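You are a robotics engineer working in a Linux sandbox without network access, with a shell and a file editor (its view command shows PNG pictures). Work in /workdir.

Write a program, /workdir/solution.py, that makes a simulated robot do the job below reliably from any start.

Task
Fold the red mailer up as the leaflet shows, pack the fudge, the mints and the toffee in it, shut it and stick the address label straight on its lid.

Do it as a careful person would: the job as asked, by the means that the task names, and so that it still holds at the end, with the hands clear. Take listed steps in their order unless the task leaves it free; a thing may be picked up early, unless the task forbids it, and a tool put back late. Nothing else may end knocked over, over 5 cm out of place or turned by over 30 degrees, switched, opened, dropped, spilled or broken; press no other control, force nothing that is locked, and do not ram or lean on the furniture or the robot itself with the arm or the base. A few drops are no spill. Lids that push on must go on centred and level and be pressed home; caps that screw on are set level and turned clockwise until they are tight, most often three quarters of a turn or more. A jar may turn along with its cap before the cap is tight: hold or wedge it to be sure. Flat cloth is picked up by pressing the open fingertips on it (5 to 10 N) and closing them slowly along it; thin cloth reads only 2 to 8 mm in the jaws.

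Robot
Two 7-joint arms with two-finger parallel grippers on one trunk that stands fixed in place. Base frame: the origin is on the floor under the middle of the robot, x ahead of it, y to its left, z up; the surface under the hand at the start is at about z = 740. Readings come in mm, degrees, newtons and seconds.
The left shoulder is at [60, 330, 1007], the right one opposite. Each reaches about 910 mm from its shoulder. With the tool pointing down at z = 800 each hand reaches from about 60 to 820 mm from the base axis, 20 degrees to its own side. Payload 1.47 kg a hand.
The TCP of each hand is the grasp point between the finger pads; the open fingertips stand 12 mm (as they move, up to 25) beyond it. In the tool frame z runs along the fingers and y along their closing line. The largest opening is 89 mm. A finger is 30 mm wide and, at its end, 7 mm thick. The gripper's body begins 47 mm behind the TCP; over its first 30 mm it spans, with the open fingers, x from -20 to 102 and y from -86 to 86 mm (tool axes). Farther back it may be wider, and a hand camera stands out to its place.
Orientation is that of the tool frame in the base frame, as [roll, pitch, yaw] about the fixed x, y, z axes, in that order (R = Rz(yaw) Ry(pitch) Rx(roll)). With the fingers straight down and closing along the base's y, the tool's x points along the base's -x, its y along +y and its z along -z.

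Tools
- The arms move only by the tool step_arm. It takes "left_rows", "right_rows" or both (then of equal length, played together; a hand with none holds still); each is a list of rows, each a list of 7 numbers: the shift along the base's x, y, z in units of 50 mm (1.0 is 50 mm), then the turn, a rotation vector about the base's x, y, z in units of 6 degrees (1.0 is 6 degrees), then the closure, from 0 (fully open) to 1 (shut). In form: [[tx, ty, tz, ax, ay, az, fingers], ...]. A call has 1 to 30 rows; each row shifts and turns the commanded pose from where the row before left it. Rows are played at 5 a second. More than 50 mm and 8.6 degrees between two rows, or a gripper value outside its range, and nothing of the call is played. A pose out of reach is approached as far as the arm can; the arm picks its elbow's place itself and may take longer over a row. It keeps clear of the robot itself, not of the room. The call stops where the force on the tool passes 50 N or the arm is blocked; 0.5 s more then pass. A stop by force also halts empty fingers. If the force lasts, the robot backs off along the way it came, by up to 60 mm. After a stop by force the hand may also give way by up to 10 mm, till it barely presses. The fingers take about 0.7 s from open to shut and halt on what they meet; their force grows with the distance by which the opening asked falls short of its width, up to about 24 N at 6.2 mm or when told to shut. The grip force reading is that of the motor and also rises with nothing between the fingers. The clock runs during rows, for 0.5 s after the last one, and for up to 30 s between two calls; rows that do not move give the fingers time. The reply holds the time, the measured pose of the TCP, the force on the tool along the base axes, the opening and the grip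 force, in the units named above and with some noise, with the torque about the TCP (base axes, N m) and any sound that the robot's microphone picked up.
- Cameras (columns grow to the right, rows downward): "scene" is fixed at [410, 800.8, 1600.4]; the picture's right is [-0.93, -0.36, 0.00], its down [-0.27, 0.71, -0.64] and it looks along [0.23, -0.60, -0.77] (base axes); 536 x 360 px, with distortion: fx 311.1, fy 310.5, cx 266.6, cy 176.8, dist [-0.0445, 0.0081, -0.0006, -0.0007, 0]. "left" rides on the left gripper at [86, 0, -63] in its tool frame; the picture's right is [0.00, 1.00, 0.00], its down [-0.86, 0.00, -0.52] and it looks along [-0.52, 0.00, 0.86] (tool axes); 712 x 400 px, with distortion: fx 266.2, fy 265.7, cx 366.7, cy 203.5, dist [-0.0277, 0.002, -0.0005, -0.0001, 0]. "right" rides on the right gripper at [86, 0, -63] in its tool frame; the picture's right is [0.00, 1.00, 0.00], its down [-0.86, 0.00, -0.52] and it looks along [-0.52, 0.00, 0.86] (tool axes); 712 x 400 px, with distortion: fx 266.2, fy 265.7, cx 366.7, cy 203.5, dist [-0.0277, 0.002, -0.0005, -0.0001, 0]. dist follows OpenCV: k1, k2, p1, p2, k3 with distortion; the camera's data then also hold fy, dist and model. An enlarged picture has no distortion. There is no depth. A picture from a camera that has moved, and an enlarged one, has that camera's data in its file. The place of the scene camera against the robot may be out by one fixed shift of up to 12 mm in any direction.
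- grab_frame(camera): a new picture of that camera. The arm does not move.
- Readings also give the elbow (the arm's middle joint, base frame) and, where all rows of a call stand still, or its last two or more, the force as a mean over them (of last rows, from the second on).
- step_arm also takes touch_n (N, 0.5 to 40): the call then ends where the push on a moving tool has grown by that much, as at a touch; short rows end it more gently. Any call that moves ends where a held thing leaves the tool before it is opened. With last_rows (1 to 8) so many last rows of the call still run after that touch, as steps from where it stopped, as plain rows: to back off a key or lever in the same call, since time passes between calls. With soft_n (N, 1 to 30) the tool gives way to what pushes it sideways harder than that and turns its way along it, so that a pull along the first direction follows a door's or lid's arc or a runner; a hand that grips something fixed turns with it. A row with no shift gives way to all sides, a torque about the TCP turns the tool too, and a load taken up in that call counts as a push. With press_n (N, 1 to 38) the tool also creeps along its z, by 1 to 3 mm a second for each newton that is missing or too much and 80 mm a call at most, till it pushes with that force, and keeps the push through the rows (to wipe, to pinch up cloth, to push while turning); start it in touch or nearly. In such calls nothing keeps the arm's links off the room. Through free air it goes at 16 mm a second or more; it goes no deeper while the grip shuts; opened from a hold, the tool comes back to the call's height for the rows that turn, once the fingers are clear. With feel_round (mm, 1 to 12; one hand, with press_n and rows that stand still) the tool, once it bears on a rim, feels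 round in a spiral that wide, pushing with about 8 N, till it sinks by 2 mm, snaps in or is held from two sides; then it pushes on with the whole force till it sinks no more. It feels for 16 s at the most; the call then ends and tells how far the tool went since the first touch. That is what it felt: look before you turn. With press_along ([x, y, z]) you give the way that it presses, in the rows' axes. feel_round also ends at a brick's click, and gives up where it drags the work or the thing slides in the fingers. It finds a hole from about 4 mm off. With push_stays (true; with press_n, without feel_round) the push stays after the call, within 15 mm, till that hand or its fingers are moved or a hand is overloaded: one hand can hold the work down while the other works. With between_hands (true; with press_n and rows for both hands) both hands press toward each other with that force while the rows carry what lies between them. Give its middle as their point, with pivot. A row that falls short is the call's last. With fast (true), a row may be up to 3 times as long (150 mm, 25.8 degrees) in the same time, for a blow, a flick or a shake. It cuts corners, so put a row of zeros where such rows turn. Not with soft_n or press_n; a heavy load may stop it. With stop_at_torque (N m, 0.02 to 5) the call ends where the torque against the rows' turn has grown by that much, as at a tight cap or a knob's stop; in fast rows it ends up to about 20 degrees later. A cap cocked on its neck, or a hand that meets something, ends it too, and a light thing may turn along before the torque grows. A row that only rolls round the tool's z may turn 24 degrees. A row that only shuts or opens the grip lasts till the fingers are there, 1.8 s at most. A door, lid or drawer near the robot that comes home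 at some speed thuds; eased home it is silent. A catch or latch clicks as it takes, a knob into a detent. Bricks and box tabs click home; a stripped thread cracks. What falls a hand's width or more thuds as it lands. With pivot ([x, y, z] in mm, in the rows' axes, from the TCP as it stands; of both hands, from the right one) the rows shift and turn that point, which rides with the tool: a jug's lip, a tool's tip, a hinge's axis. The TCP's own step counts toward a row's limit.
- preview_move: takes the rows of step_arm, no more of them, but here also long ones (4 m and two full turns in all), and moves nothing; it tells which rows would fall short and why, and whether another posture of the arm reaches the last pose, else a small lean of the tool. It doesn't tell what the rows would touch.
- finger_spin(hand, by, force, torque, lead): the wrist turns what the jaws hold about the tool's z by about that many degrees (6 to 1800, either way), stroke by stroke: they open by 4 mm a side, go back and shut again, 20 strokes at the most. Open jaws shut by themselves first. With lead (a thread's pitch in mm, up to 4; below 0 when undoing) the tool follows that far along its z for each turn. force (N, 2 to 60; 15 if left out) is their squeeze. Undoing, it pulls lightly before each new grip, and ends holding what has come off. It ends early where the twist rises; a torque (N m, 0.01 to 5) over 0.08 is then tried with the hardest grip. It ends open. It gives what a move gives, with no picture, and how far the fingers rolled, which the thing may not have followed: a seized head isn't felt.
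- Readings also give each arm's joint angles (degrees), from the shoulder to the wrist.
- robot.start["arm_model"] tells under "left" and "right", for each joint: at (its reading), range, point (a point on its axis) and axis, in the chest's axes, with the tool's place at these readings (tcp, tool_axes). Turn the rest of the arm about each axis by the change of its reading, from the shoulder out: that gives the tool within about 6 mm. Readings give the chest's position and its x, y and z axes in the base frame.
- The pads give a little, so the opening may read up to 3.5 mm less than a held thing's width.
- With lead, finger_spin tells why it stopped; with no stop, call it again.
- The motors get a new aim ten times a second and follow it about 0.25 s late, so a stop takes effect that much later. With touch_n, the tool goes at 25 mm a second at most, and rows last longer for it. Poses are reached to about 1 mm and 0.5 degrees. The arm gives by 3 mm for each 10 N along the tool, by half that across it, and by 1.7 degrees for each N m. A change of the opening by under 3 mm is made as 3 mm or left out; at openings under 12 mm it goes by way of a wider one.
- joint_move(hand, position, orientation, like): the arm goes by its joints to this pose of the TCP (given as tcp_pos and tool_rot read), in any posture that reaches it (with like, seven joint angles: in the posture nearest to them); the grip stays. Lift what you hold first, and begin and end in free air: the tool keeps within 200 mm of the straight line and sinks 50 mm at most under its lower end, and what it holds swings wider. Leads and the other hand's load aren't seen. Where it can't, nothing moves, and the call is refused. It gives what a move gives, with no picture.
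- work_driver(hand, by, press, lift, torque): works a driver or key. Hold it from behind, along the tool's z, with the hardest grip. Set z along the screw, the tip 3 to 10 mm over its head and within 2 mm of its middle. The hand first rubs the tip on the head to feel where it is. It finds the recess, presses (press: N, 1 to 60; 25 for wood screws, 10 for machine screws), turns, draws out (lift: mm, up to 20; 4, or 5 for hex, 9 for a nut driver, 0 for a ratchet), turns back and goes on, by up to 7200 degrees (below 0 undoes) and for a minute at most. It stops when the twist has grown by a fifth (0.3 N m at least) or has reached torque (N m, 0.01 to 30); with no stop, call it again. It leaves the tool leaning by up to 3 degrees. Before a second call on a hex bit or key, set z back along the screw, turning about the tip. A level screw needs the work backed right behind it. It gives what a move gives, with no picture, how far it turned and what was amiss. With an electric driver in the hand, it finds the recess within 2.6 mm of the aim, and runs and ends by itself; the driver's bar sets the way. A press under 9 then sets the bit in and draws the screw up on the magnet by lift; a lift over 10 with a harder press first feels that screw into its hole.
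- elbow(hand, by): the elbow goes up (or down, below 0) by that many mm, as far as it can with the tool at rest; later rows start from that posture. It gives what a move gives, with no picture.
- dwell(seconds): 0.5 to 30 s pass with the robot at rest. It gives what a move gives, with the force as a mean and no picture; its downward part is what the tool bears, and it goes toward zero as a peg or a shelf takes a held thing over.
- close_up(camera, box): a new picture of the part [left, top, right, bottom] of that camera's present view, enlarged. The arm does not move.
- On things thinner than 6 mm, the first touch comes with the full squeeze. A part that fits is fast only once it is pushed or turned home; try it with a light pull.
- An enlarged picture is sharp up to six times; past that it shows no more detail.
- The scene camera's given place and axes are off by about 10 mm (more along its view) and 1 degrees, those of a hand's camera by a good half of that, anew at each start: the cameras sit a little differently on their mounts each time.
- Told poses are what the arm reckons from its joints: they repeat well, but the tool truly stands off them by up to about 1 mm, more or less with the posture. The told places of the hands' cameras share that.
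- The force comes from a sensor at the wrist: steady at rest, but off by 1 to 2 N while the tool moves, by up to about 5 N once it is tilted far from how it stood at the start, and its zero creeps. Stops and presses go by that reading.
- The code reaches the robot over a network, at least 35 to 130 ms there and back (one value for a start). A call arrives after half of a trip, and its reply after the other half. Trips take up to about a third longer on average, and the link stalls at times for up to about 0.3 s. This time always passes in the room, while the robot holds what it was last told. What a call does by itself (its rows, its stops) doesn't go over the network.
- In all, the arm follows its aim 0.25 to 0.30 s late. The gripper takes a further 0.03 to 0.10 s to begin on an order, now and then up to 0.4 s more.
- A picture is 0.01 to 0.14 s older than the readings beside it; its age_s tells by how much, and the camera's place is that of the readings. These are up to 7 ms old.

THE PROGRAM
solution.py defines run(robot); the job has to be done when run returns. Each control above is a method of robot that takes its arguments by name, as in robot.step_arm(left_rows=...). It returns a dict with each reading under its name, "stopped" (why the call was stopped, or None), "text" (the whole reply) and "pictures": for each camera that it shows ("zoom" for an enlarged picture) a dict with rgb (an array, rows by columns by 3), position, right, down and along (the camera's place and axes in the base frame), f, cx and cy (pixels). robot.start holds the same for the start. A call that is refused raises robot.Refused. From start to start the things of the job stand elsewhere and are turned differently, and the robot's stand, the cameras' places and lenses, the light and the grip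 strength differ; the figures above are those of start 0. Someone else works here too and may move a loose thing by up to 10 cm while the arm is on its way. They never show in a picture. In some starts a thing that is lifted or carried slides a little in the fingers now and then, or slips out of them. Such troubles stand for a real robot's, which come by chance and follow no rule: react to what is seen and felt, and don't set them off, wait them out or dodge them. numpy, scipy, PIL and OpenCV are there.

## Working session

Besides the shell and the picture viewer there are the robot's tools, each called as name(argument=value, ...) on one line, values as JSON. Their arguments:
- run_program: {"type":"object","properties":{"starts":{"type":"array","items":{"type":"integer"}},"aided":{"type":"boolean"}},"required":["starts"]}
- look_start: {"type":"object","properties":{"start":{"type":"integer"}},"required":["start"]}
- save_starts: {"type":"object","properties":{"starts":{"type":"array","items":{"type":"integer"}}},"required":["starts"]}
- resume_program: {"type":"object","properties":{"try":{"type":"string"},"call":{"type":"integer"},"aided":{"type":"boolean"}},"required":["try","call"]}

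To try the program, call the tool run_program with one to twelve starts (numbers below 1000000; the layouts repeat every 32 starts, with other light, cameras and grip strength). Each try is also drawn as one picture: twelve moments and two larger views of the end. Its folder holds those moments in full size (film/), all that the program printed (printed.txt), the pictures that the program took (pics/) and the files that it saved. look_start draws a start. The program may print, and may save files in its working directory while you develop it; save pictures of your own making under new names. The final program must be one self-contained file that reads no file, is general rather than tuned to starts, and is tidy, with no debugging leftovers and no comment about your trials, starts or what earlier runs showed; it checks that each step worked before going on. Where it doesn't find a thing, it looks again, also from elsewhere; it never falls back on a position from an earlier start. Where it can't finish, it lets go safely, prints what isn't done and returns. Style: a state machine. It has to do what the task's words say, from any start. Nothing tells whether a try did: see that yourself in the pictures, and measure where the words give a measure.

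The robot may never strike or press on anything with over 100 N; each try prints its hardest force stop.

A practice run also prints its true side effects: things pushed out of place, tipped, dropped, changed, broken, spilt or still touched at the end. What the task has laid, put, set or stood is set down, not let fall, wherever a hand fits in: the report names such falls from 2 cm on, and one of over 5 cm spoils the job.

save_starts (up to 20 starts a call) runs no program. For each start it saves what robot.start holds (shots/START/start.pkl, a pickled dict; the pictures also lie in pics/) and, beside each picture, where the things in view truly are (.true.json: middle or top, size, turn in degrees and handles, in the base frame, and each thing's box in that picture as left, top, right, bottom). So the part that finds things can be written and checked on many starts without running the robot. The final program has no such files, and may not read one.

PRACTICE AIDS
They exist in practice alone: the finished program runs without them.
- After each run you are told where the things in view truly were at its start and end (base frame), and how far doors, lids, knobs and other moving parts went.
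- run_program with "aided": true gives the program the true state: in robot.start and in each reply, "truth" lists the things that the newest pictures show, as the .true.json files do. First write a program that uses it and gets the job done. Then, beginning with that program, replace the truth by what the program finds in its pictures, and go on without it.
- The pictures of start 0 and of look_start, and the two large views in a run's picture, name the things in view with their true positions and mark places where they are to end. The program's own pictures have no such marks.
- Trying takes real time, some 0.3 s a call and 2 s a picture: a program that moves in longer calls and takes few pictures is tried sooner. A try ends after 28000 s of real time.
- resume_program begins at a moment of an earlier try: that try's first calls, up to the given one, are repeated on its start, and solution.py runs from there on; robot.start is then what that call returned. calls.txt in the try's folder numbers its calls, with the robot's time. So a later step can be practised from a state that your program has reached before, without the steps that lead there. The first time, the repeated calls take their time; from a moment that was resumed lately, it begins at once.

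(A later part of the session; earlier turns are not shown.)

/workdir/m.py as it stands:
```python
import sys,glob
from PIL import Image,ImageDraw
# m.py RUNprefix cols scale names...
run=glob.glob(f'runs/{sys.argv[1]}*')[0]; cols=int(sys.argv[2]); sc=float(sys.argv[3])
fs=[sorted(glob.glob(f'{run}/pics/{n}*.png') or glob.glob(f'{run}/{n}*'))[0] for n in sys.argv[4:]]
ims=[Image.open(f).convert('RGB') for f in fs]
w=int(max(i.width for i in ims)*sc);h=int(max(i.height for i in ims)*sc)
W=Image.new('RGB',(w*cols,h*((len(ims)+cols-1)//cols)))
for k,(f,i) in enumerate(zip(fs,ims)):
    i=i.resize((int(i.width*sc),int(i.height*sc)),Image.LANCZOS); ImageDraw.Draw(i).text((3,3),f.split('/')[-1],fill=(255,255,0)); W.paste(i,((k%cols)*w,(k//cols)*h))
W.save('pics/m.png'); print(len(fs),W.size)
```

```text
truly, at the start (base frame, mm): red mailer middle [526.0, 27.0, 741.0], turned 39.0 degrees; fudge middle [585.0, 421.0, 749.0], turned 143.0 degrees; red mailer inside top [524.0, 30.0, 743.0], turned 39.0 degrees; mints middle [421.0, 439.0, 749.0], turned 155.0 degrees; toffee middle [486.0, -304.0, 749.0], turned -34.0 degrees; address label middle [674.0, -188.0, 810.0], turned -84.0 degrees; red mailer left front ear middle [484.0, -120.0, 741.0], turned to -0.0 degrees (shut 90.0, open 0.0); red mailer left wall top middle [399.0, -77.0, 741.0], turned to 0.0 degrees (shut 90.0, open 0.0); red mailer left outer wall middle [424.0, -57.0, 741.0], turned to -0.0 degrees (shut 90.0, open 0.0); red mailer left inner wall middle [374.0, -98.0, 741.0], turned to 0.0 degrees (shut 90.0, open 0.0); red mailer left back ear middle [374.0, 14.0, 741.0], turned to 0.0 degrees (shut 90.0, open 0.0); red mailer front wall middle [582.0, -41.0, 741.0], turned to 0.0 degrees (shut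 90.0, open 0.0); red mailer right lid wing middle [502.0, 235.0, 741.0], turned to 0.0 degrees (shut 90.0, open 0.0); red mailer back wall middle [470.0, 95.0, 741.0], turned to -0.0 degrees (shut 90.0, open 0.0); red mailer tuck flap middle [363.0, 226.0, 741.0], turned to -0.0 degrees (shut 90.0, open 0.0); label stand middle [683.0, -187.0, 775.0], turned -84.0 degrees
truly, at the end (base frame, mm): address label middle [416.0, -12.0, 799.0], turned -90.0 degrees; red mailer left wall top middle [411.0, 102.0, 799.0], turned to 90.5 degrees (shut 90.0, open 0.0); red mailer right wall top middle [413.0, -99.0, 800.0], turned to 89.8 degrees (shut 90.0, open 0.0); red mailer left outer wall middle [411.0, 105.0, 771.0], turned to 89.5 degrees (shut 90.0, open 0.0); red mailer left lid wing middle [411.0, 94.0, 776.0], turned to 90.2 degrees (shut 90.0, open 0.0); red mailer right outer wall middle [413.0, -102.0, 771.0], turned to 89.5 degrees (shut 90.0, open 0.0); red mailer left inner wall middle [411.0, 98.0, 771.0], turned to 88.8 degrees (shut 90.0, open 0.0); red mailer right lid wing middle [413.0, -90.0, 776.0], turned to 90.2 degrees (shut 90.0, open 0.0); red mailer right inner wall middle [413.0, -95.0, 771.0], turned to 89.5 degrees (shut 90.0, open 0.0); red mailer lid middle [413.0, 2.0, 797.0], turned to 91.5 degrees (shut 90.0, open 0.0); red mailer front wall middle [352.0, 1.0, 770.0], turned to 89.3 degrees (shut 90.0, open 0.0); red mailer back wall middle [470.0, 2.0, 771.0], turned to 90.8 degrees (shut 90.0, open 0.0); label stand middle [683.0, -187.0, 775.0], turned -84.0 degrees
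truly, parts that move: red mailer left front ear turns from 90 (shut) to 0 (open) degrees: -0 at the start, -76.3 to 172 on the way, 89.5 at the end; red mailer left wall top turns from 90 (shut) to 0 (open) degrees: 0 at the start, 0 to 95 on the way, 90.5 at the end; red mailer left outer wall turns from 90 (shut) to 0 (open) degrees: -0 at the start, -0 to 90.5 on the way, 89.5 at the end; red mailer left inner wall turns from 90 (shut) to 0 (open) degrees: 0 at the start, 0 to 99.6 on the way, 88.8 at the end; red mailer left back ear turns from 90 (shut) to 0 (open) degrees: 0 at the start, -55 to 168.7 on the way, 89.5 at the end; red mailer front wall turns from 90 (shut) to 0 (open) degrees: 0 at the start, -5.6 to 160.7 on the way, 89.3 at the end; red mailer right lid wing turns from 90 (shut) to 0 (open) degrees: 0 at the start, 0 to 172 on the way, 90.2 at the end; red mailer back wall turns from 90 (shut) to 0 (open) degrees: -0 at the start, -1.5 to 157.3 on the way, 90.8 at the end
pack: the fudge slipped out
The mailer is packed, shut and labelled.

start 147: the program ran to its end; ended at 842 s after 370 calls; force stops 0; side effects: none; picture: runs/068_start147/film.png
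truly, at the start (base frame, mm): red mailer middle [528.0, -42.0, 741.0], turned -59.0 degrees; fudge middle [504.0, 286.0, 749.0], turned -42.0 degrees; red mailer inside top [531.0, -40.0, 743.0], turned -59.0 degrees; mints middle [627.0, 278.0, 749.0], turned -154.0 degrees; toffee middle [470.0, -464.0, 749.0], turned 143.0 degrees; address label middle [630.0, -412.0, 810.0], turned -76.0 degrees; red mailer right front ear middle [518.0, -195.0, 741.0], turned to -0.0 degrees (shut 90.0, open 0.0); red mailer left inner wall middle [426.0, 126.0, 741.0], turned to 0.0 degrees (shut 90.0, open 0.0); red mailer left wall top middle [443.0, 99.0, 741.0], turned to 0.0 degrees (shut 90.0, open 0.0); red mailer left outer wall middle [459.0, 71.0, 741.0], turned to -0.0 degrees (shut 90.0, open 0.0); red mailer left back ear middle [537.0, 111.0, 741.0], turned to 0.0 degrees (shut 90.0, open 0.0); red mailer left front ear middle [388.0, 21.0, 741.0], turned to -0.0 degrees (shut 90.0, open 0.0); red mailer right wall top middle [613.0, -183.0, 741.0], turned to 0.0 degrees (shut 90.0, open 0.0); red mailer right outer wall middle [596.0, -156.0, 741.0], turned to -0.0 degrees (shut 90.0, open 0.0); red mailer right inner wall middle [629.0, -211.0, 741.0], turned to 0.0 degrees (shut 90.0, open 0.0); red mailer front wall middle [452.0, -87.0, 741.0], turned to 0.0 degrees (shut 90.0, open 0.0)
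truly, at the end (base frame, mm): address label middle [452.0, -23.0, 799.0], turned -93.0 degrees; red mailer right wall top middle [448.0, -99.0, 800.0], turned to 89.7 degrees (shut 90.0, open 0.0); red mailer left wall top middle [457.0, 101.0, 800.0], turned to 88.3 degrees (shut 90.0, open 0.0); red mailer right outer wall middle [448.0, -102.0, 771.0], turned to 89.5 degrees (shut 90.0, open 0.0); red mailer left outer wall middle [457.0, 104.0, 771.0], turned to 89.5 degrees (shut 90.0, open 0.0); red mailer right lid wing middle [448.0, -91.0, 776.0], turned to 90.3 degrees (shut 90.0, open 0.0); red mailer left lid wing middle [457.0, 93.0, 776.0], turned to 90.0 degrees (shut 90.0, open 0.0); red mailer right inner wall middle [448.0, -95.0, 771.0], turned to 89.6 degrees (shut 90.0, open 0.0); red mailer left inner wall middle [457.0, 97.0, 771.0], turned to 91.0 degrees (shut 90.0, open 0.0); red mailer lid middle [453.0, 1.0, 797.0], turned to 91.5 degrees (shut 90.0, open 0.0); red mailer front wall middle [393.0, 4.0, 770.0], turned to 89.4 degrees (shut 90.0, open 0.0); label stand middle [639.0, -410.0, 775.0], turned -76.0 degrees; red mailer tuck flap middle [396.0, 4.0, 769.0], turned to 88.0 degrees (shut 90.0, open 0.0); red mailer back wall middle [511.0, -2.0, 771.0], turned to 90.8 degrees (shut 90.0, open 0.0)
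truly, parts that move: red mailer right front ear turns from 90 (shut) to 0 (open) degrees: -0 at the start, -75.7 to 172 on the way, 89.5 at the end; red mailer left inner wall turns from 90 (shut) to 0 (open) degrees: 0 at the start, 0 to 109.1 on the way, 91 at the end; red mailer left wall top turns from 90 (shut) to 0 (open) degrees: 0 at the start, -0.5 to 89 on the way, 88.3 at the end; red mailer left outer wall turns from 90 (shut) to 0 (open) degrees: -0 at the start, -0.1 to 90.4 on the way, 89.5 at the end; red mailer left back ear turns from 90 (shut) to 0 (open) degrees: 0 at the start, -53.3 to 166.4 on the way, 89.5 at the end; red mailer left front ear turns from 90 (shut) to 0 (open) degrees: -0 at the start, -75.7 to 172 on the way, 89.5 at the end; red mailer right wall top turns from 90 (shut) to 0 (open) degrees: 0 at the start, 0 to 94 on the way, 89.7 at the end; red mailer right outer wall turns from 90 (shut) to 0 (open) degrees: -0 at the start, -0 to 90.5 on the way, 89.5 at the end
The mailer is packed, shut and labelled.

start 150: the program ran to its end; ended at 880 s after 394 calls; force stops 0; side effects: none; picture: runs/068_start150/film.png
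truly, at the start (base frame, mm): red mailer middle [420.0, -77.0, 741.0], turned -100.0 degrees; fudge middle [493.0, 241.0, 749.0], turned -95.0 degrees; red mailer inside top [424.0, -78.0, 743.0], turned -100.0 degrees; mints middle [580.0, 128.0, 749.0], turned 26.0 degrees; toffee middle [427.0, -437.0, 749.0], turned 97.0 degrees; address label middle [512.0, -435.0, 810.0], turned -88.0 degrees; red mailer left front ear middle [357.0, 62.0, 741.0], turned to -0.0 degrees (shut 90.0, open 0.0); red mailer left wall top middle [449.0, 85.0, 741.0], turned to 0.0 degrees (shut 90.0, open 0.0); red mailer left outer wall middle [443.0, 53.0, 741.0], turned to -0.0 degrees (shut 90.0, open 0.0); red mailer left inner wall middle [455.0, 116.0, 741.0], turned to 0.0 degrees (shut 90.0, open 0.0); label stand middle [521.0, -435.0, 775.0], turned -88.0 degrees; red mailer left back ear middle [528.0, 32.0, 741.0], turned to 0.0 degrees (shut 90.0, open 0.0); red mailer front wall middle [334.0, -62.0, 741.0], turned to 0.0 degrees (shut 90.0, open 0.0); red mailer right inner wall middle [386.0, -271.0, 741.0], turned to 0.0 degrees (shut 90.0, open 0.0); red mailer right wall top middle [392.0, -240.0, 741.0], turned to 0.0 degrees (shut 90.0, open 0.0); red mailer right back ear middle [484.0, -217.0, 741.0], turned to 0.0 degrees (shut 90.0, open 0.0)
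truly, at the end (base frame, mm): address label middle [406.0, -23.0, 799.0], turned -89.0 degrees; red mailer right wall top middle [407.0, -102.0, 800.0], turned to 88.8 degrees (shut 90.0, open 0.0); red mailer left wall top middle [402.0, 99.0, 800.0], turned to 87.4 degrees (shut 90.0, open 0.0); red mailer right outer wall middle [407.0, -105.0, 771.0], turned to 89.5 degrees (shut 90.0, open 0.0); red mailer left outer wall middle [401.0, 102.0, 771.0], turned to 89.5 degrees (shut 90.0, open 0.0); red mailer right lid wing middle [407.0, -93.0, 776.0], turned to 90.3 degrees (shut 90.0, open 0.0); red mailer left lid wing middle [402.0, 90.0, 776.0], turned to 90.3 degrees (shut 90.0, open 0.0); red mailer right inner wall middle [407.0, -98.0, 771.0], turned to 90.5 degrees (shut 90.0, open 0.0); red mailer left inner wall middle [402.0, 95.0, 771.0], turned to 91.9 degrees (shut 90.0, open 0.0); label stand middle [521.0, -435.0, 775.0], turned -88.0 degrees; red mailer lid middle [405.0, -2.0, 797.0], turned to 91.5 degrees (shut 90.0, open 0.0); red mailer front wall middle [345.0, -3.0, 770.0], turned to 89.3 degrees (shut 90.0, open 0.0); red mailer back wall middle [463.0, 0.0, 771.0], turned to 90.8 degrees (shut 90.0, open 0.0)
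truly, parts that move: red mailer left front ear turns from 90 (shut) to 0 (open) degrees: -0 at the start, -75.6 to 172 on the way, 89.5 at the end; red mailer left wall top turns from 90 (shut) to 0 (open) degrees: 0 at the start, 0 to 89 on the way, 87.4 at the end; red mailer left outer wall turns from 90 (shut) to 0 (open) degrees: -0 at the start, -0 to 90.5 on the way, 89.5 at the end; red mailer left inner wall turns from 90 (shut) to 0 (open) degrees: 0 at the start, 0 to 106.9 on the way, 91.9 at the end; red mailer left back ear turns from 90 (shut) to 0 (open) degrees: 0 at the start, -38.6 to 166.3 on the way, 89.5 at the end; red mailer front wall turns from 90 (shut) to 0 (open) degrees: 0 at the start, -4.5 to 160.5 on the way, 89.3 at the end; red mailer right inner wall turns from 90 (shut) to 0 (open) degrees: 0 at the start, 0 to 110 on the way, 90.5 at the end; red mailer right wall top turns from 90 (shut) to 0 (open) degrees: 0 at the start, -0.5 to 95.2 on the way, 88.8 at the end
The mailer is packed, shut and labelled.

start 154: the program ran to its end; ended at 840 s after 379 calls; force stops 0; side effects: none; picture: runs/068_start154/film.png
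truly, at the start (base frame, mm): red mailer middle [436.0, -88.0, 741.0], turned -83.0 degrees; fudge middle [440.0, 352.0, 749.0], turned -116.0 degrees; red mailer inside top [440.0, -88.0, 743.0], turned -83.0 degrees; mints middle [634.0, 150.0, 749.0], turned 111.0 degrees; toffee middle [737.0, -238.0, 749.0], turned 58.0 degrees; address label middle [578.0, -375.0, 810.0], turned -68.0 degrees; red mailer right front ear middle [364.0, -223.0, 741.0], turned to -0.0 degrees (shut 90.0, open 0.0); red mailer right outer wall middle [451.0, -220.0, 741.0], turned to -0.0 degrees (shut 90.0, open 0.0); red mailer right wall top middle [455.0, -252.0, 741.0], turned to 0.0 degrees (shut 90.0, open 0.0); red mailer right inner wall middle [458.0, -284.0, 741.0], turned to 0.0 degrees (shut 90.0, open 0.0); red mailer right back ear middle [536.0, -204.0, 741.0], turned to 0.0 degrees (shut 90.0, open 0.0); red mailer left inner wall middle [413.0, 107.0, 741.0], turned to 0.0 degrees (shut 90.0, open 0.0); red mailer front wall middle [349.0, -98.0, 741.0], turned to 0.0 degrees (shut 90.0, open 0.0); red mailer left wall top middle [417.0, 75.0, 741.0], turned to 0.0 degrees (shut 90.0, open 0.0); red mailer left outer wall middle [421.0, 43.0, 741.0], turned to -0.0 degrees (shut 90.0, open 0.0); red mailer left back ear middle [507.0, 47.0, 741.0], turned to 0.0 degrees (shut 90.0, open 0.0)
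truly, at the end (base frame, mm): address label middle [406.0, -21.0, 799.0], turned -93.0 degrees; red mailer left wall top middle [410.0, 101.0, 800.0], turned to 87.3 degrees (shut 90.0, open 0.0); red mailer right wall top middle [399.0, -99.0, 799.0], turned to 91.4 degrees (shut 90.0, open 0.0); red mailer left outer wall middle [410.0, 104.0, 771.0], turned to 89.5 degrees (shut 90.0, open 0.0); red mailer left lid wing middle [410.0, 93.0, 776.0], turned to 90.0 degrees (shut 90.0, open 0.0); red mailer right outer wall middle [399.0, -102.0, 771.0], turned to 89.5 degrees (shut 90.0, open 0.0); red mailer left inner wall middle [410.0, 97.0, 771.0], turned to 92.0 degrees (shut 90.0, open 0.0); red mailer right lid wing middle [400.0, -91.0, 776.0], turned to 90.1 degrees (shut 90.0, open 0.0); red mailer right inner wall middle [400.0, -95.0, 771.0], turned to 87.9 degrees (shut 90.0, open 0.0); label stand middle [586.0, -371.0, 775.0], turned -68.0 degrees; red mailer lid middle [406.0, 1.0, 797.0], turned to 91.5 degrees (shut 90.0, open 0.0); red mailer front wall middle [346.0, 4.0, 770.0], turned to 89.3 degrees (shut 90.0, open 0.0); red mailer tuck flap middle [349.0, 4.0, 769.0], turned to 88.0 degrees (shut 90.0, open 0.0); red mailer back wall middle [463.0, -2.0, 771.0], turned to 90.8 degrees (shut 90.0, open 0.0)
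truly, parts that move: red mailer right front ear turns from 90 (shut) to 0 (open) degrees: -0 at the start, -76.1 to 172 on the way, 89.5 at the end; red mailer right outer wall turns from 90 (shut) to 0 (open) degrees: -0 at the start, -0 to 90.5 on the way, 89.5 at the end; red mailer right wall top turns from 90 (shut) to 0 (open) degrees: 0 at the start, 0 to 95.3 on the way, 91.4 at the end; red mailer right inner wall turns from 90 (shut) to 0 (open) degrees: 0 at the start, 0 to 100.5 on the way, 87.9 at the end; red mailer right back ear turns from 90 (shut) to 0 (open) degrees: 0 at the start, -36.9 to 166.1 on the way, 89.5 at the end; red mailer left inner wall turns from 90 (shut) to 0 (open) degrees: 0 at the start, 0 to 111.8 on the way, 92 at the end; red mailer front wall turns from 90 (shut) to 0 (open) degrees: 0 at the start, -4.9 to 160.6 on the way, 89.3 at the end; red mailer left wall top turns from 90 (shut) to 0 (open) degrees: 0 at the start, -0.5 to 88.3 on the way, 87.3 at the end
The mailer is packed, shut and labelled.

start 158: the program ran to its end; ended at 833 s after 377 calls; force stops 0; side effects: none; picture: runs/068_start158/film.png
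truly, at the start (base frame, mm): red mailer middle [443.0, 14.0, 741.0], turned -112.0 degrees; fudge middle [417.0, 311.0, 749.0], turned 126.0 degrees; red mailer inside top [447.0, 13.0, 743.0], turned -112.0 degrees; mints middle [601.0, 295.0, 749.0], turned -102.0 degrees; toffee middle [401.0, -391.0, 749.0], turned 91.0 degrees; address label middle [557.0, -362.0, 810.0], turned -92.0 degrees; red mailer right back ear middle [477.0, -135.0, 741.0], turned to 0.0 degrees (shut 90.0, open 0.0); red mailer right wall top middle [382.0, -139.0, 741.0], turned to 0.0 degrees (shut 90.0, open 0.0); red mailer right outer wall middle [394.0, -109.0, 741.0], turned to -0.0 degrees (shut 90.0, open 0.0); red mailer right inner wall middle [370.0, -168.0, 741.0], turned to 0.0 degrees (shut 90.0, open 0.0); red mailer left front ear middle [410.0, 164.0, 741.0], turned to -0.0 degrees (shut 90.0, open 0.0); red mailer left outer wall middle [492.0, 137.0, 741.0], turned to -0.0 degrees (shut 90.0, open 0.0); red mailer left wall top middle [504.0, 167.0, 741.0], turned to 0.0 degrees (shut 90.0, open 0.0); red mailer left inner wall middle [516.0, 197.0, 741.0], turned to 0.0 degrees (shut 90.0, open 0.0); red mailer right lid wing middle [564.0, -156.0, 741.0], turned to 0.0 degrees (shut 90.0, open 0.0); red mailer right front ear middle [316.0, -70.0, 741.0], turned to -0.0 degrees (shut 90.0, open 0.0)
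truly, at the end (base frame, mm): address label middle [403.0, -24.0, 799.0], turned -92.0 degrees; red mailer right wall top middle [400.0, -101.0, 800.0], turned to 89.1 degrees (shut 90.0, open 0.0); red mailer left wall top middle [404.0, 100.0, 800.0], turned to 84.8 degrees (shut 90.0, open 0.0); red mailer right outer wall middle [400.0, -104.0, 771.0], turned to 89.5 degrees (shut 90.0, open 0.0); red mailer right lid wing middle [400.0, -93.0, 776.0], turned to 89.0 degrees (shut 90.0, open 0.0); red mailer left outer wall middle [404.0, 103.0, 771.0], turned to 89.5 degrees (shut 90.0, open 0.0); red mailer right inner wall middle [400.0, -97.0, 771.0], turned to 90.2 degrees (shut 90.0, open 0.0); red mailer left lid wing middle [404.0, 92.0, 776.0], turned to 90.0 degrees (shut 90.0, open 0.0); red mailer left inner wall middle [404.0, 96.0, 772.0], turned to 94.4 degrees (shut 90.0, open 0.0); label stand middle [566.0, -362.0, 775.0], turned -92.0 degrees; red mailer lid middle [402.0, 0.0, 797.0], turned to 91.5 degrees (shut 90.0, open 0.0); red mailer back wall middle [460.0, -2.0, 771.0], turned to 90.8 degrees (shut 90.0, open 0.0); red mailer front wall middle [342.0, 1.0, 770.0], turned to 89.4 degrees (shut 90.0, open 0.0)
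truly, parts that move: red mailer right back ear turns from 90 (shut) to 0 (open) degrees: 0 at the start, -36.7 to 165.1 on the way, 89.5 at the end; red mailer right wall top turns from 90 (shut) to 0 (open) degrees: 0 at the start, -0.5 to 97.4 on the way, 89.1 at the end; red mailer right outer wall turns from 90 (shut) to 0 (open) degrees: -0 at the start, -0.1 to 90.4 on the way, 89.5 at the end; red mailer right inner wall turns from 90 (shut) to 0 (open) degrees: 0 at the start, 0 to 109.7 on the way, 90.2 at the end; red mailer left front ear turns from 90 (shut) to 0 (open) degrees: -0 at the start, -76.6 to 172 on the way, 89.5 at the end; red mailer left outer wall turns from 90 (shut) to 0 (open) degrees: -0 at the start, -0 to 90.4 on the way, 89.5 at the end; red mailer left wall top turns from 90 (shut) to 0 (open) degrees: 0 at the start, 0 to 86.5 on the way, 84.8 at the end; red mailer left inner wall turns from 90 (shut) to 0 (open) degrees: 0 at the start, 0 to 117.6 on the way, 94.4 at the end
The mailer is packed, shut and labelled.
```

```bash
cd /workdir; cut -c1-150 runs/068_start129/printed.txt | head -6; sed -n '170,240p' runs/068_start129/calls.txt | awk '{printf "%s %s %s; ", $1,$2,substr($4,1,5)}'; ls runs/068_start129/pics/*.png | xargs -n1 basename | tr '\n' ' ' | sed 's/.png//g'
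```

```text
fold_side: a finger has landed on the side wall
check: an arm was stopped: stopped in row 4 (left hand): the force on the tool passed its limit at 76 N (the readings are from after the stop); the co
check: an arm was stopped: stopped in row 3 (left hand): the force on the tool passed its limit at 74 N (the readings are from after the stop); the co
check: an arm was stopped: stopped in row 4 (left hand): the force on the tool passed its limit at 73 N (the readings are from after the stop); the co
check: an arm was stopped: stopped in row 3 (left hand): the force on the tool passed its limit at 77 N (the readings are from after the stop); the co
check: an arm was stopped: stopped in row 4 (left hand): the force on the tool passed its limit at 73 N (the readings are from after the stop); the co
170 379.3 step_; 171 381.3 step_; 172 386.6 joint; 173 388.6 step_; 174 388.7 grab_; 175 388.7 grab_; 176 392.1 step_; 177 396.5 step_; 178 398.7 step_; 179 402.3 step_; 180 405.3 step_; 181 407.0 step_; 182 409.6 step_; 183 415.8 joint; 184 418.4 step_; 185 419.4 step_; 186 421.1 step_; 187 424.5 step_; 188 427.7 step_; 189 432.4 step_; 190 433.9 step_; 191 436.2 step_; 192 438.4 step_; 193 439.8 step_; 194 442.2 step_; 195 443.7 step_; 196 445.7 step_; 197 446.9 step_; 198 448.6 step_; 199 450.0 step_; 200 451.2 step_; 201 451.2 grab_; 202 453.3 step_; 203 458.3 joint; 204 460.3 step_; 205 460.3 grab_; 206 460.4 grab_; 207 464.8 step_; 208 469.1 step_; 209 471.3 step_; 210 472.9 step_; 211 478.2 joint; 212 480.8 step_; 213 481.7 step_; 214 483.5 step_; 215 486.9 step_; 216 490.0 step_; 217 494.1 step_; 218 495.3 step_; 219 496.7 step_; 220 498.0 step_; 221 499.4 step_; 222 501.0 step_; 223 501.8 step_; 224 503.1 step_; 225 504.4 step_; 226 505.8 step_; 227 506.7 step_;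 228 508.0 step_; 229 509.3 step_; 230 510.3 step_; 231 511.6 step_; 232 512.9 step_; 233 514.0 step_; 234 515.4 step_; 235 516.7 step_; 236 518.0 step_; 237 519.4 step_; 238 520.7 step_; 239 521.5 step_; 240 524.1 joint; 000_left 000_right 000_scene 002_left 003_right 008_left 009_right 012_left 013_right 016_left 027_left 029_left 041_left 044_left 045_right 057_left 058_right 068_left 069_right 079_left 080_right 090_left 091_right 109_left 110_right 132_left 133_right 154_left 155_right 185_left 186_right 211_left 212_right 241_left 245_left 246_right 295_left 296_right 299_left 300_right 306_left 307_right 309_left 310_right 312_left 313_right 315_left 316_right 323_left 324_right 326_left 327_right 
```

View /workdir/runs/068_start129/film.png

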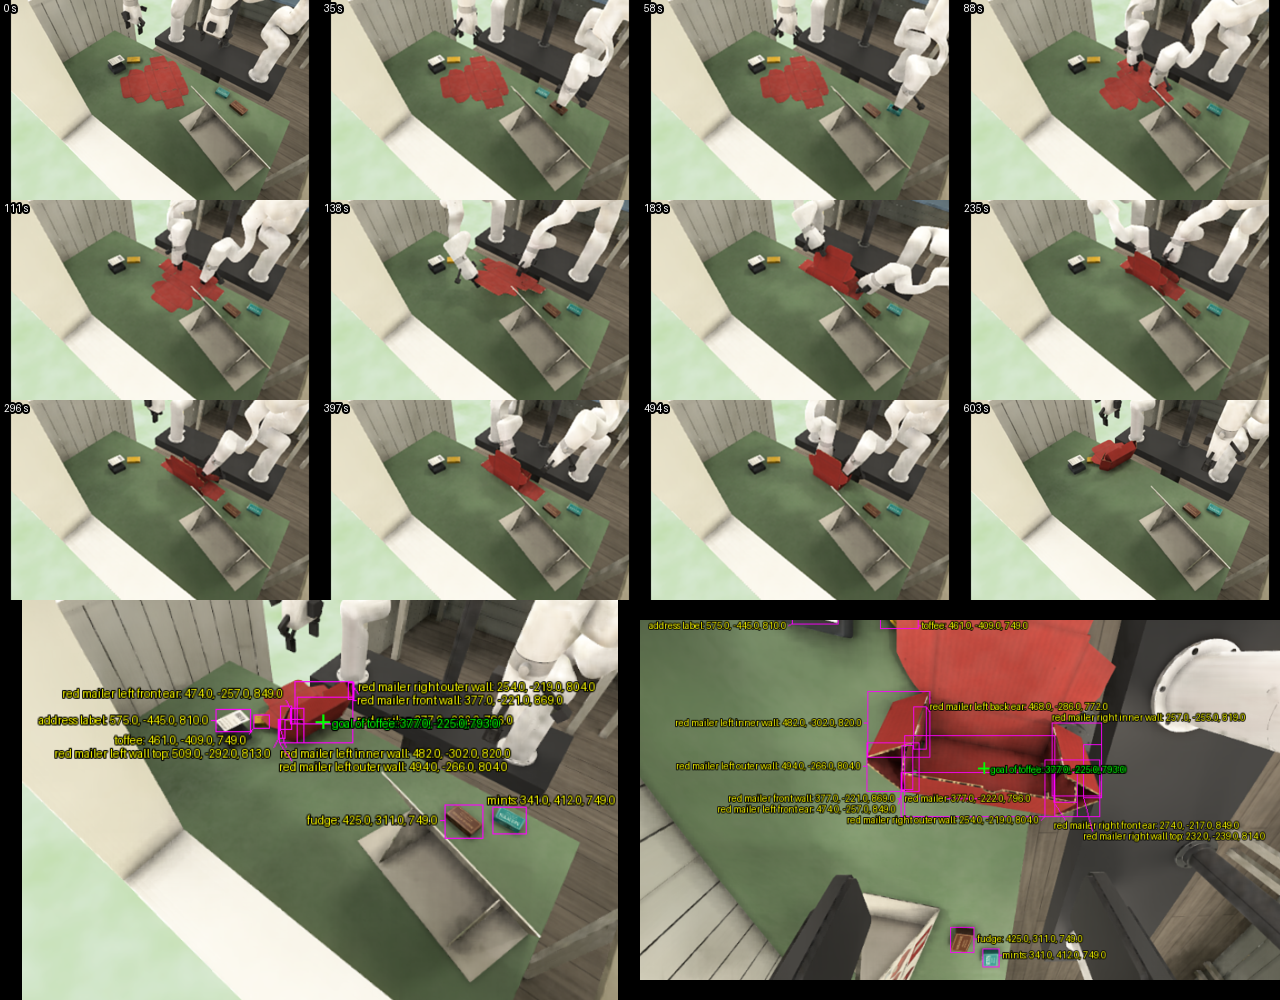

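```bash
cd /workdir && python3 m.py 068_start129 2 1 211_left 241_left 245_left 246_right 295_left 296_right
```

```text
6 (1424, 1200)
```

View /workdir/pics/m.png

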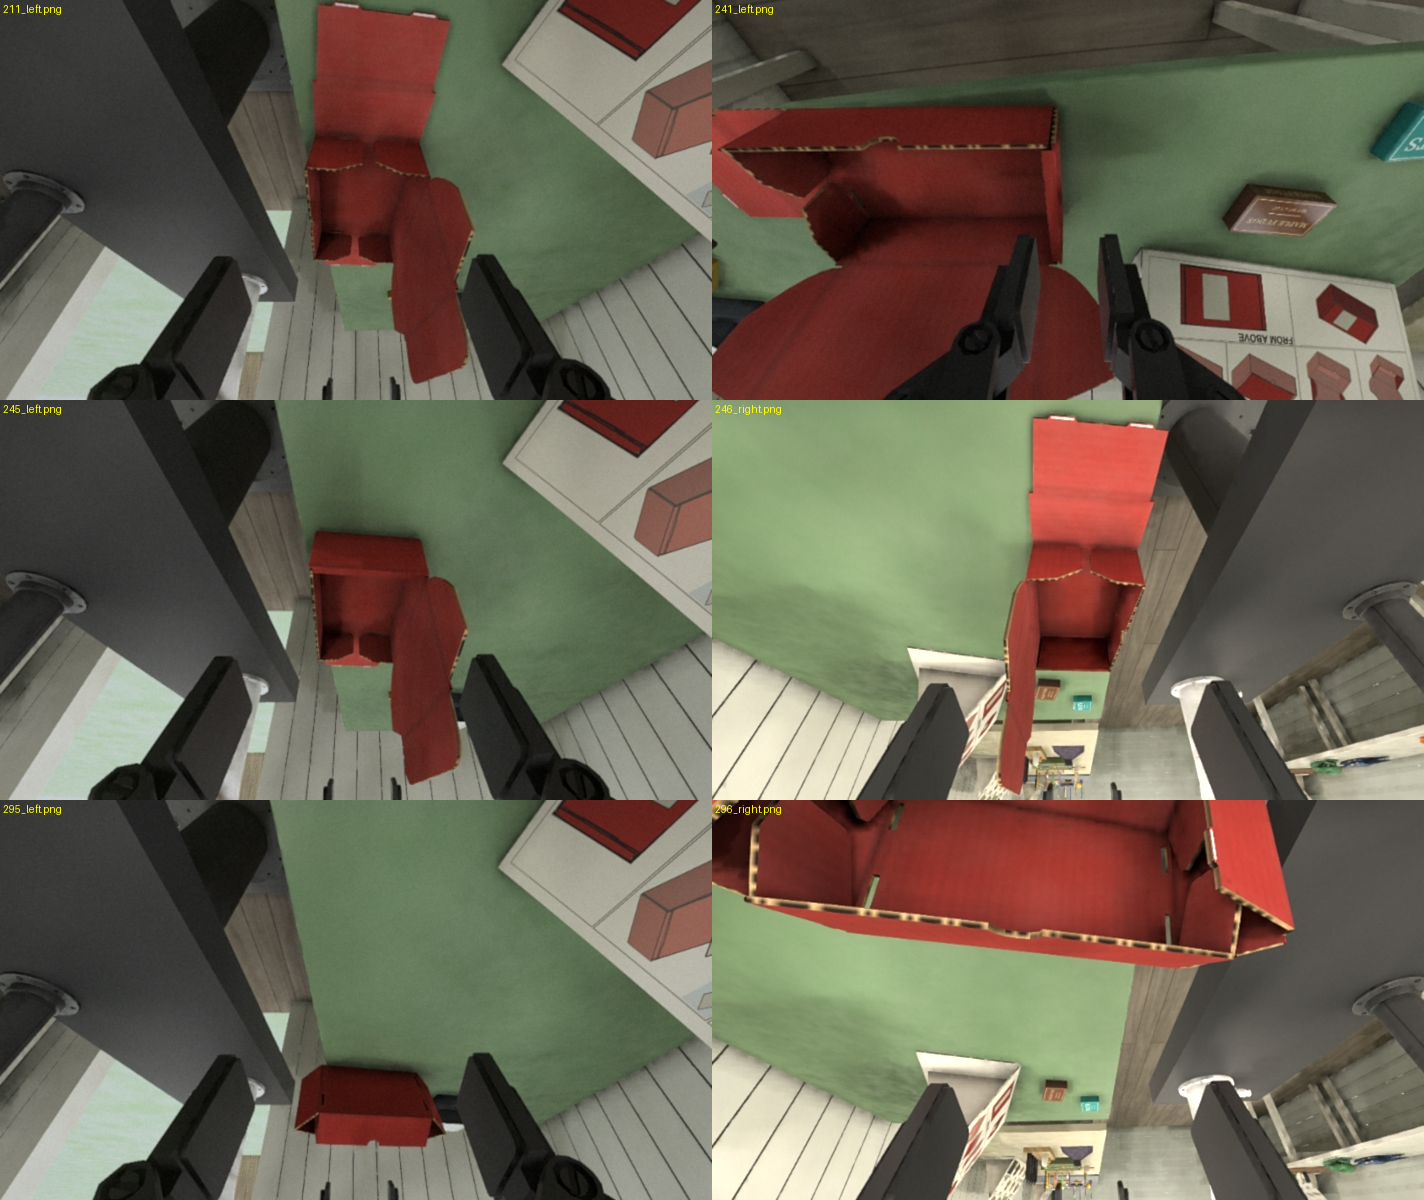

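```bash
cd /workdir && cp solution.py final_068.py && cat > probe.py <<'EOF'
import numpy as np
from scipy.spatial.transform import Rotation
def run(robot):
    s=robot.start
    print(s["text"][-700:])
    r=robot.close_up(camera="scene", box=[170,40,400,195])
    for c in ("left","right"): r=robot.grab_frame(camera=c)
    T={}
    for c in ("scene","left","right"):
        for t in robot.grab_frame(camera=c).get("truth",[]): T[t["name"]]=t
    print({k[11:]:(round(t["now"]) if "now" in t else (np.round(t.get("centre",0)).tolist(),t.get("yaw"))) for k,t in T.items() if k.startswith("red")})
EOF
cp probe.py solution.py
```

```text
(no output)
```

resume_program(try="runs/068_start129", call=217, aided=true)

```text
start 129: the program ran to its end; ended at 494 s after 6 calls; force stops 0; side effects: care box front is still touched; care box right side is still touched; care box right inner is still touched; picture: runs/069_start129/film.png
truly, at the start (base frame, mm): red mailer middle [462.0, -130.0, 741.0], turned -127.0 degrees; fudge middle [385.0, 335.0, 749.0], turned -103.0 degrees; red mailer inside top [466.0, -132.0, 743.0], turned -127.0 degrees; mints middle [342.0, 212.0, 749.0], turned -90.0 degrees; toffee middle [461.0, -408.0, 749.0], turned 131.0 degrees; address label middle [575.0, -445.0, 810.0], turned -104.0 degrees; red mailer right back ear middle [456.0, -282.0, 741.0], turned to 0.0 degrees (shut 90.0, open 0.0); red mailer right lid wing middle [535.0, -326.0, 741.0], turned to 0.0 degrees (shut 90.0, open 0.0); label stand middle [584.0, -448.0, 775.0], turned -104.0 degrees; red mailer right inner wall middle [344.0, -287.0, 741.0], turned to 0.0 degrees (shut 90.0, open 0.0); red mailer right wall top middle [363.0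, -261.0, 741.0], turned to 0.0 degrees (shut 90.0, open 0.0); red mailer right outer wall middle [383.0, -236.0, 741.0], turned to -0.0 degrees (shut 90.0, open 0.0); red mailer lid middle [602.0, -234.0, 741.0], turned to -0.0 degrees (shut 90.0, open 0.0); red mailer back wall middle [533.0, -183.0, 741.0], turned to -0.0 degrees (shut 90.0, open 0.0); red mailer tuck flap middle [668.0, -284.0, 741.0], turned to -0.0 degrees (shut 90.0, open 0.0); red mailer left front ear middle [469.0, 23.0, 741.0], turned to -0.0 degrees (shut 90.0, open 0.0)
truly, at the end (base frame, mm): red mailer middle [346.0, -8.0, 742.0], turned -95.0 degrees; fudge middle [425.0, 311.0, 749.0], turned -103.0 degrees; mints middle [341.0, 412.0, 749.0], turned -90.0 degrees; toffee middle [461.0, -408.0, 749.0], turned 131.0 degrees; address label middle [575.0, -445.0, 810.0], turned -104.0 degrees; red mailer right inner wall middle [338.0, -96.0, 772.0], turned to 70.8 degrees (shut 90.0, open 0.0); red mailer right outer wall middle [337.0, -112.0, 771.0], turned to 89.0 degrees (shut 90.0, open 0.0); red mailer right wall top middle [337.0, -109.0, 799.0], turned to 91.8 degrees (shut 90.0, open 0.0); red mailer right front ear middle [304.0, -105.0, 769.0], turned to 89.5 degrees (shut 90.0, open 0.0); red mailer right back ear middle [371.0, -111.0, 770.0], turned to 89.4 degrees (shut 90.0, open 0.0); red mailer front wall middle [288.0, -3.0, 770.0], turned to 90.3 degrees (shut 90.0, open 0.0); red mailer left inner wall middle [355.0, 88.0, 771.0], turned to 88.0 degrees (shut 90.0, open 0.0); red mailer left wall top middle [356.0, 92.0, 799.0], turned to 91.3 degrees (shut 90.0, open 0.0); red mailer left outer wall middle [356.0, 95.0, 771.0], turned to 89.5 degrees (shut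 90.0, open 0.0); red mailer left back ear middle [389.0, 88.0, 770.0], turned to 89.5 degrees (shut 90.0, open 0.0); red mailer right lid wing middle [397.0, -127.0, 858.0], turned to 1.1 degrees (shut 90.0, open 0.0)
truly, parts that move: red mailer right back ear turns from 90 (shut) to 0 (open) degrees: 0 at the start, -37.7 to 165.8 on the way, 89.4 at the end; red mailer right lid wing turns from 90 (shut) to 0 (open) degrees: 0 at the start, 0 to 1.2 on the way, 1.1 at the end; red mailer right inner wall turns from 90 (shut) to 0 (open) degrees: 0 at the start, 0 to 70.8 on the way, 70.8 at the end; red mailer right wall top turns from 90 (shut) to 0 (open) degrees: 0 at the start, 0 to 95.3 on the way, 91.8 at the end; red mailer right outer wall turns from 90 (shut) to 0 (open) degrees: -0 at the start, -0 to 90.4 on the way, 89 at the end; red mailer lid turns from 90 (shut) to 0 (open) degrees: -0 at the start, -0.8 to 10.8 on the way, 0.8 at the end; red mailer back wall turns from 90 (shut) to 0 (open) degrees: -0 at the start, -1.8 to 152.3 on the way, 88.1 at the end; red mailer tuck flap turns from 90 (shut) to 0 (open) degrees: -0 at the start, -0 to 0.2 on the way, 0.2 at the end
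1, -1.2, 32.7, 157.0, 56.5, 17.7, 81.1]
left_elbow: [88.1, 292.1, 1301.1]
right_tcp_pos: [327.6, -100.9, 782.3]
right_tool_rot: [179.0, 9.5, 174.1]
right_force: [0.4, -2.2, 3.0]
right_moment: [0.35, 0.17, -0.19]
right_finger_gap: 23.0
right_gripper_force: 21.5
right_joint angles: [119.7, -10.0, -82.7, 156.4, -43.7, 22.8, -97.5]
right_elbow: [127.0, -343.1, 1296.9]
right joints allow a turn about the tool's z of: [280.0, -90.0]
chest position: [-0.0, 0.1, 1007.0]
chest axes: [[1.0, 0.0, 0.0001], [0.0, 1.0, 0.0], [-0.0001, 0.0, 1.0]]
stopped in row 18 (right hand): the force on the tool changed by as much as was asked; the commanded pose now lies on the row's line, as far along as the tool got
{'': ([346.0, -8.0, 742.0], -95.0), 'right inner wall': 71, 'right outer wall': 89, 'right wall top': 92, 'right front ear': 90, 'right back ear': 89, 'front wall': 90, 'left inner wall': 88, 'left wall top': 91, 'left outer wall': 90, 'left back ear': 90, 'right lid wing': 1}
```

resume_program(try="runs/068_start129", call=221)

```text
start 129: the program ran to its end; ended at 500 s after 6 calls; force stops 1, the hardest at 76 N; side effects: care box front is still touched; care box right side is still touched; care box right inner is still touched; care box left inner is still touched; picture: runs/070_start129/film.png
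truly, at the start (base frame, mm): red mailer middle [462.0, -130.0, 741.0], turned -127.0 degrees; fudge middle [385.0, 335.0, 749.0], turned -103.0 degrees; red mailer inside top [466.0, -132.0, 743.0], turned -127.0 degrees; mints middle [342.0, 212.0, 749.0], turned -90.0 degrees; toffee middle [461.0, -408.0, 749.0], turned 131.0 degrees; address label middle [575.0, -445.0, 810.0], turned -104.0 degrees; red mailer right back ear middle [456.0, -282.0, 741.0], turned to 0.0 degrees (shut 90.0, open 0.0); red mailer right lid wing middle [535.0, -326.0, 741.0], turned to 0.0 degrees (shut 90.0, open 0.0); label stand middle [584.0, -448.0, 775.0], turned -104.0 degrees; red mailer right inner wall middle [344.0, -287.0, 741.0], turned to 0.0 degrees (shut 90.0, open 0.0); red mailer right wall top middle [363.0, -261.0, 741.0], turned to 0.0 degrees (shut 90.0, open 0.0); red mailer right outer wall middle [383.0, -236.0, 741.0], turned to -0.0 degrees (shut 90.0, open 0.0); red mailer lid middle [602.0, -234.0, 741.0], turned to -0.0 degrees (shut 90.0, open 0.0); red mailer back wall middle [533.0, -183.0, 741.0], turned to -0.0 degrees (shut 90.0, open 0.0); red mailer tuck flap middle [668.0, -284.0, 741.0], turned to -0.0 degrees (shut 90.0, open 0.0); red mailer left front ear middle [469.0, 23.0, 741.0], turned to -0.0 degrees (shut 90.0, open 0.0)
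truly, at the end (base frame, mm): red mailer middle [338.0, -44.0, 856.0], turned -95.0 degrees; fudge middle [425.0, 311.0, 749.0], turned -103.0 degrees; mints middle [341.0, 412.0, 749.0], turned -90.0 degrees; toffee middle [461.0, -408.0, 749.0], turned 131.0 degrees; address label middle [575.0, -445.0, 810.0], turned -104.0 degrees; red mailer right front ear middle [312.0, -127.0, 922.0], turned to 89.5 degrees (shut 90.0, open 0.0); red mailer right wall top middle [355.0, -127.0, 936.0], turned to 78.0 degrees (shut 90.0, open 0.0); red mailer right outer wall middle [342.0, -136.0, 911.0], turned to 89.0 degrees (shut 90.0, open 0.0); red mailer right inner wall middle [344.0, -124.0, 910.0], turned to 91.2 degrees (shut 90.0, open 0.0); red mailer left inner wall middle [359.0, 56.0, 854.0], turned to 89.8 degrees (shut 90.0, open 0.0); red mailer left outer wall middle [359.0, 62.0, 852.0], turned to 89.6 degrees (shut 90.0, open 0.0); red mailer left wall top middle [371.0, 65.0, 878.0], turned to 90.6 degrees (shut 90.0, open 0.0); red mailer front wall middle [298.0, -26.0, 905.0], turned to 90.3 degrees (shut 90.0, open 0.0); red mailer right lid wing middle [435.0, -138.0, 965.0], turned to 1.0 degrees (shut 90.0, open 0.0); red mailer back wall middle [404.0, -49.0, 857.0], turned to 88.2 degrees (shut 90.0, open 0.0); red mailer lid middle [444.0, -30.0, 931.0], turned to 0.3 degrees (shut 90.0, open 0.0)
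truly, parts that move: red mailer right back ear turns from 90 (shut) to 0 (open) degrees: 0 at the start, 0 to 89.4 on the way, 89.4 at the end; red mailer right lid wing turns from 90 (shut) to 0 (open) degrees: 0 at the start, 0 to 1.1 on the way, 1 at the end; red mailer right inner wall turns from 90 (shut) to 0 (open) degrees: 0 at the start, 0 to 91.2 on the way, 91.2 at the end; red mailer right wall top turns from 90 (shut) to 0 (open) degrees: 0 at the start, 0 to 93 on the way, 78 at the end; red mailer right outer wall turns from 90 (shut) to 0 (open) degrees: -0 at the start, -0 to 89 on the way, 89 at the end; red mailer lid turns from 90 (shut) to 0 (open) degrees: -0 at the start, -0 to 0.3 on the way, 0.3 at the end; red mailer back wall turns from 90 (shut) to 0 (open) degrees: -0 at the start, -0 to 88.2 on the way, 88.2 at the end; red mailer tuck flap turns from 90 (shut) to 0 (open) degrees: -0 at the start, -0 to -0 on the way, -0 at the end
t_elbow: [-5.9, 321.1, 1297.1]
right_tcp_pos: [328.5, -127.2, 933.2]
right_tool_rot: [-178.4, 9.2, 175.0]
right_force: [0.2, 6.2, -4.5]
right_moment: [-0.44, -0.02, -0.18]
right_finger_gap: 20.5
right_gripper_force: 10.3
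right_joint angles: [96.1, -43.1, -47.9, 147.9, -43.3, 67.6, -100.0]
right_elbow: [117.0, -500.1, 1244.9]
right joints allow a turn about the tool's z of: [360.0, -90.0]
chest position: [0.4, 0.2, 1007.0]
chest axes: [[1.0, 0.0, -0.0003], [0.0, 1.0, -0.0002], [0.0003, 0.0002, 1.0]]
stops so far: 1, the hardest at 76 N
stopped in row 4 (left hand): the force on the tool passed its limit at 76 N (the readings are from after the stop); the commanded pose is now the measured one
{}
```

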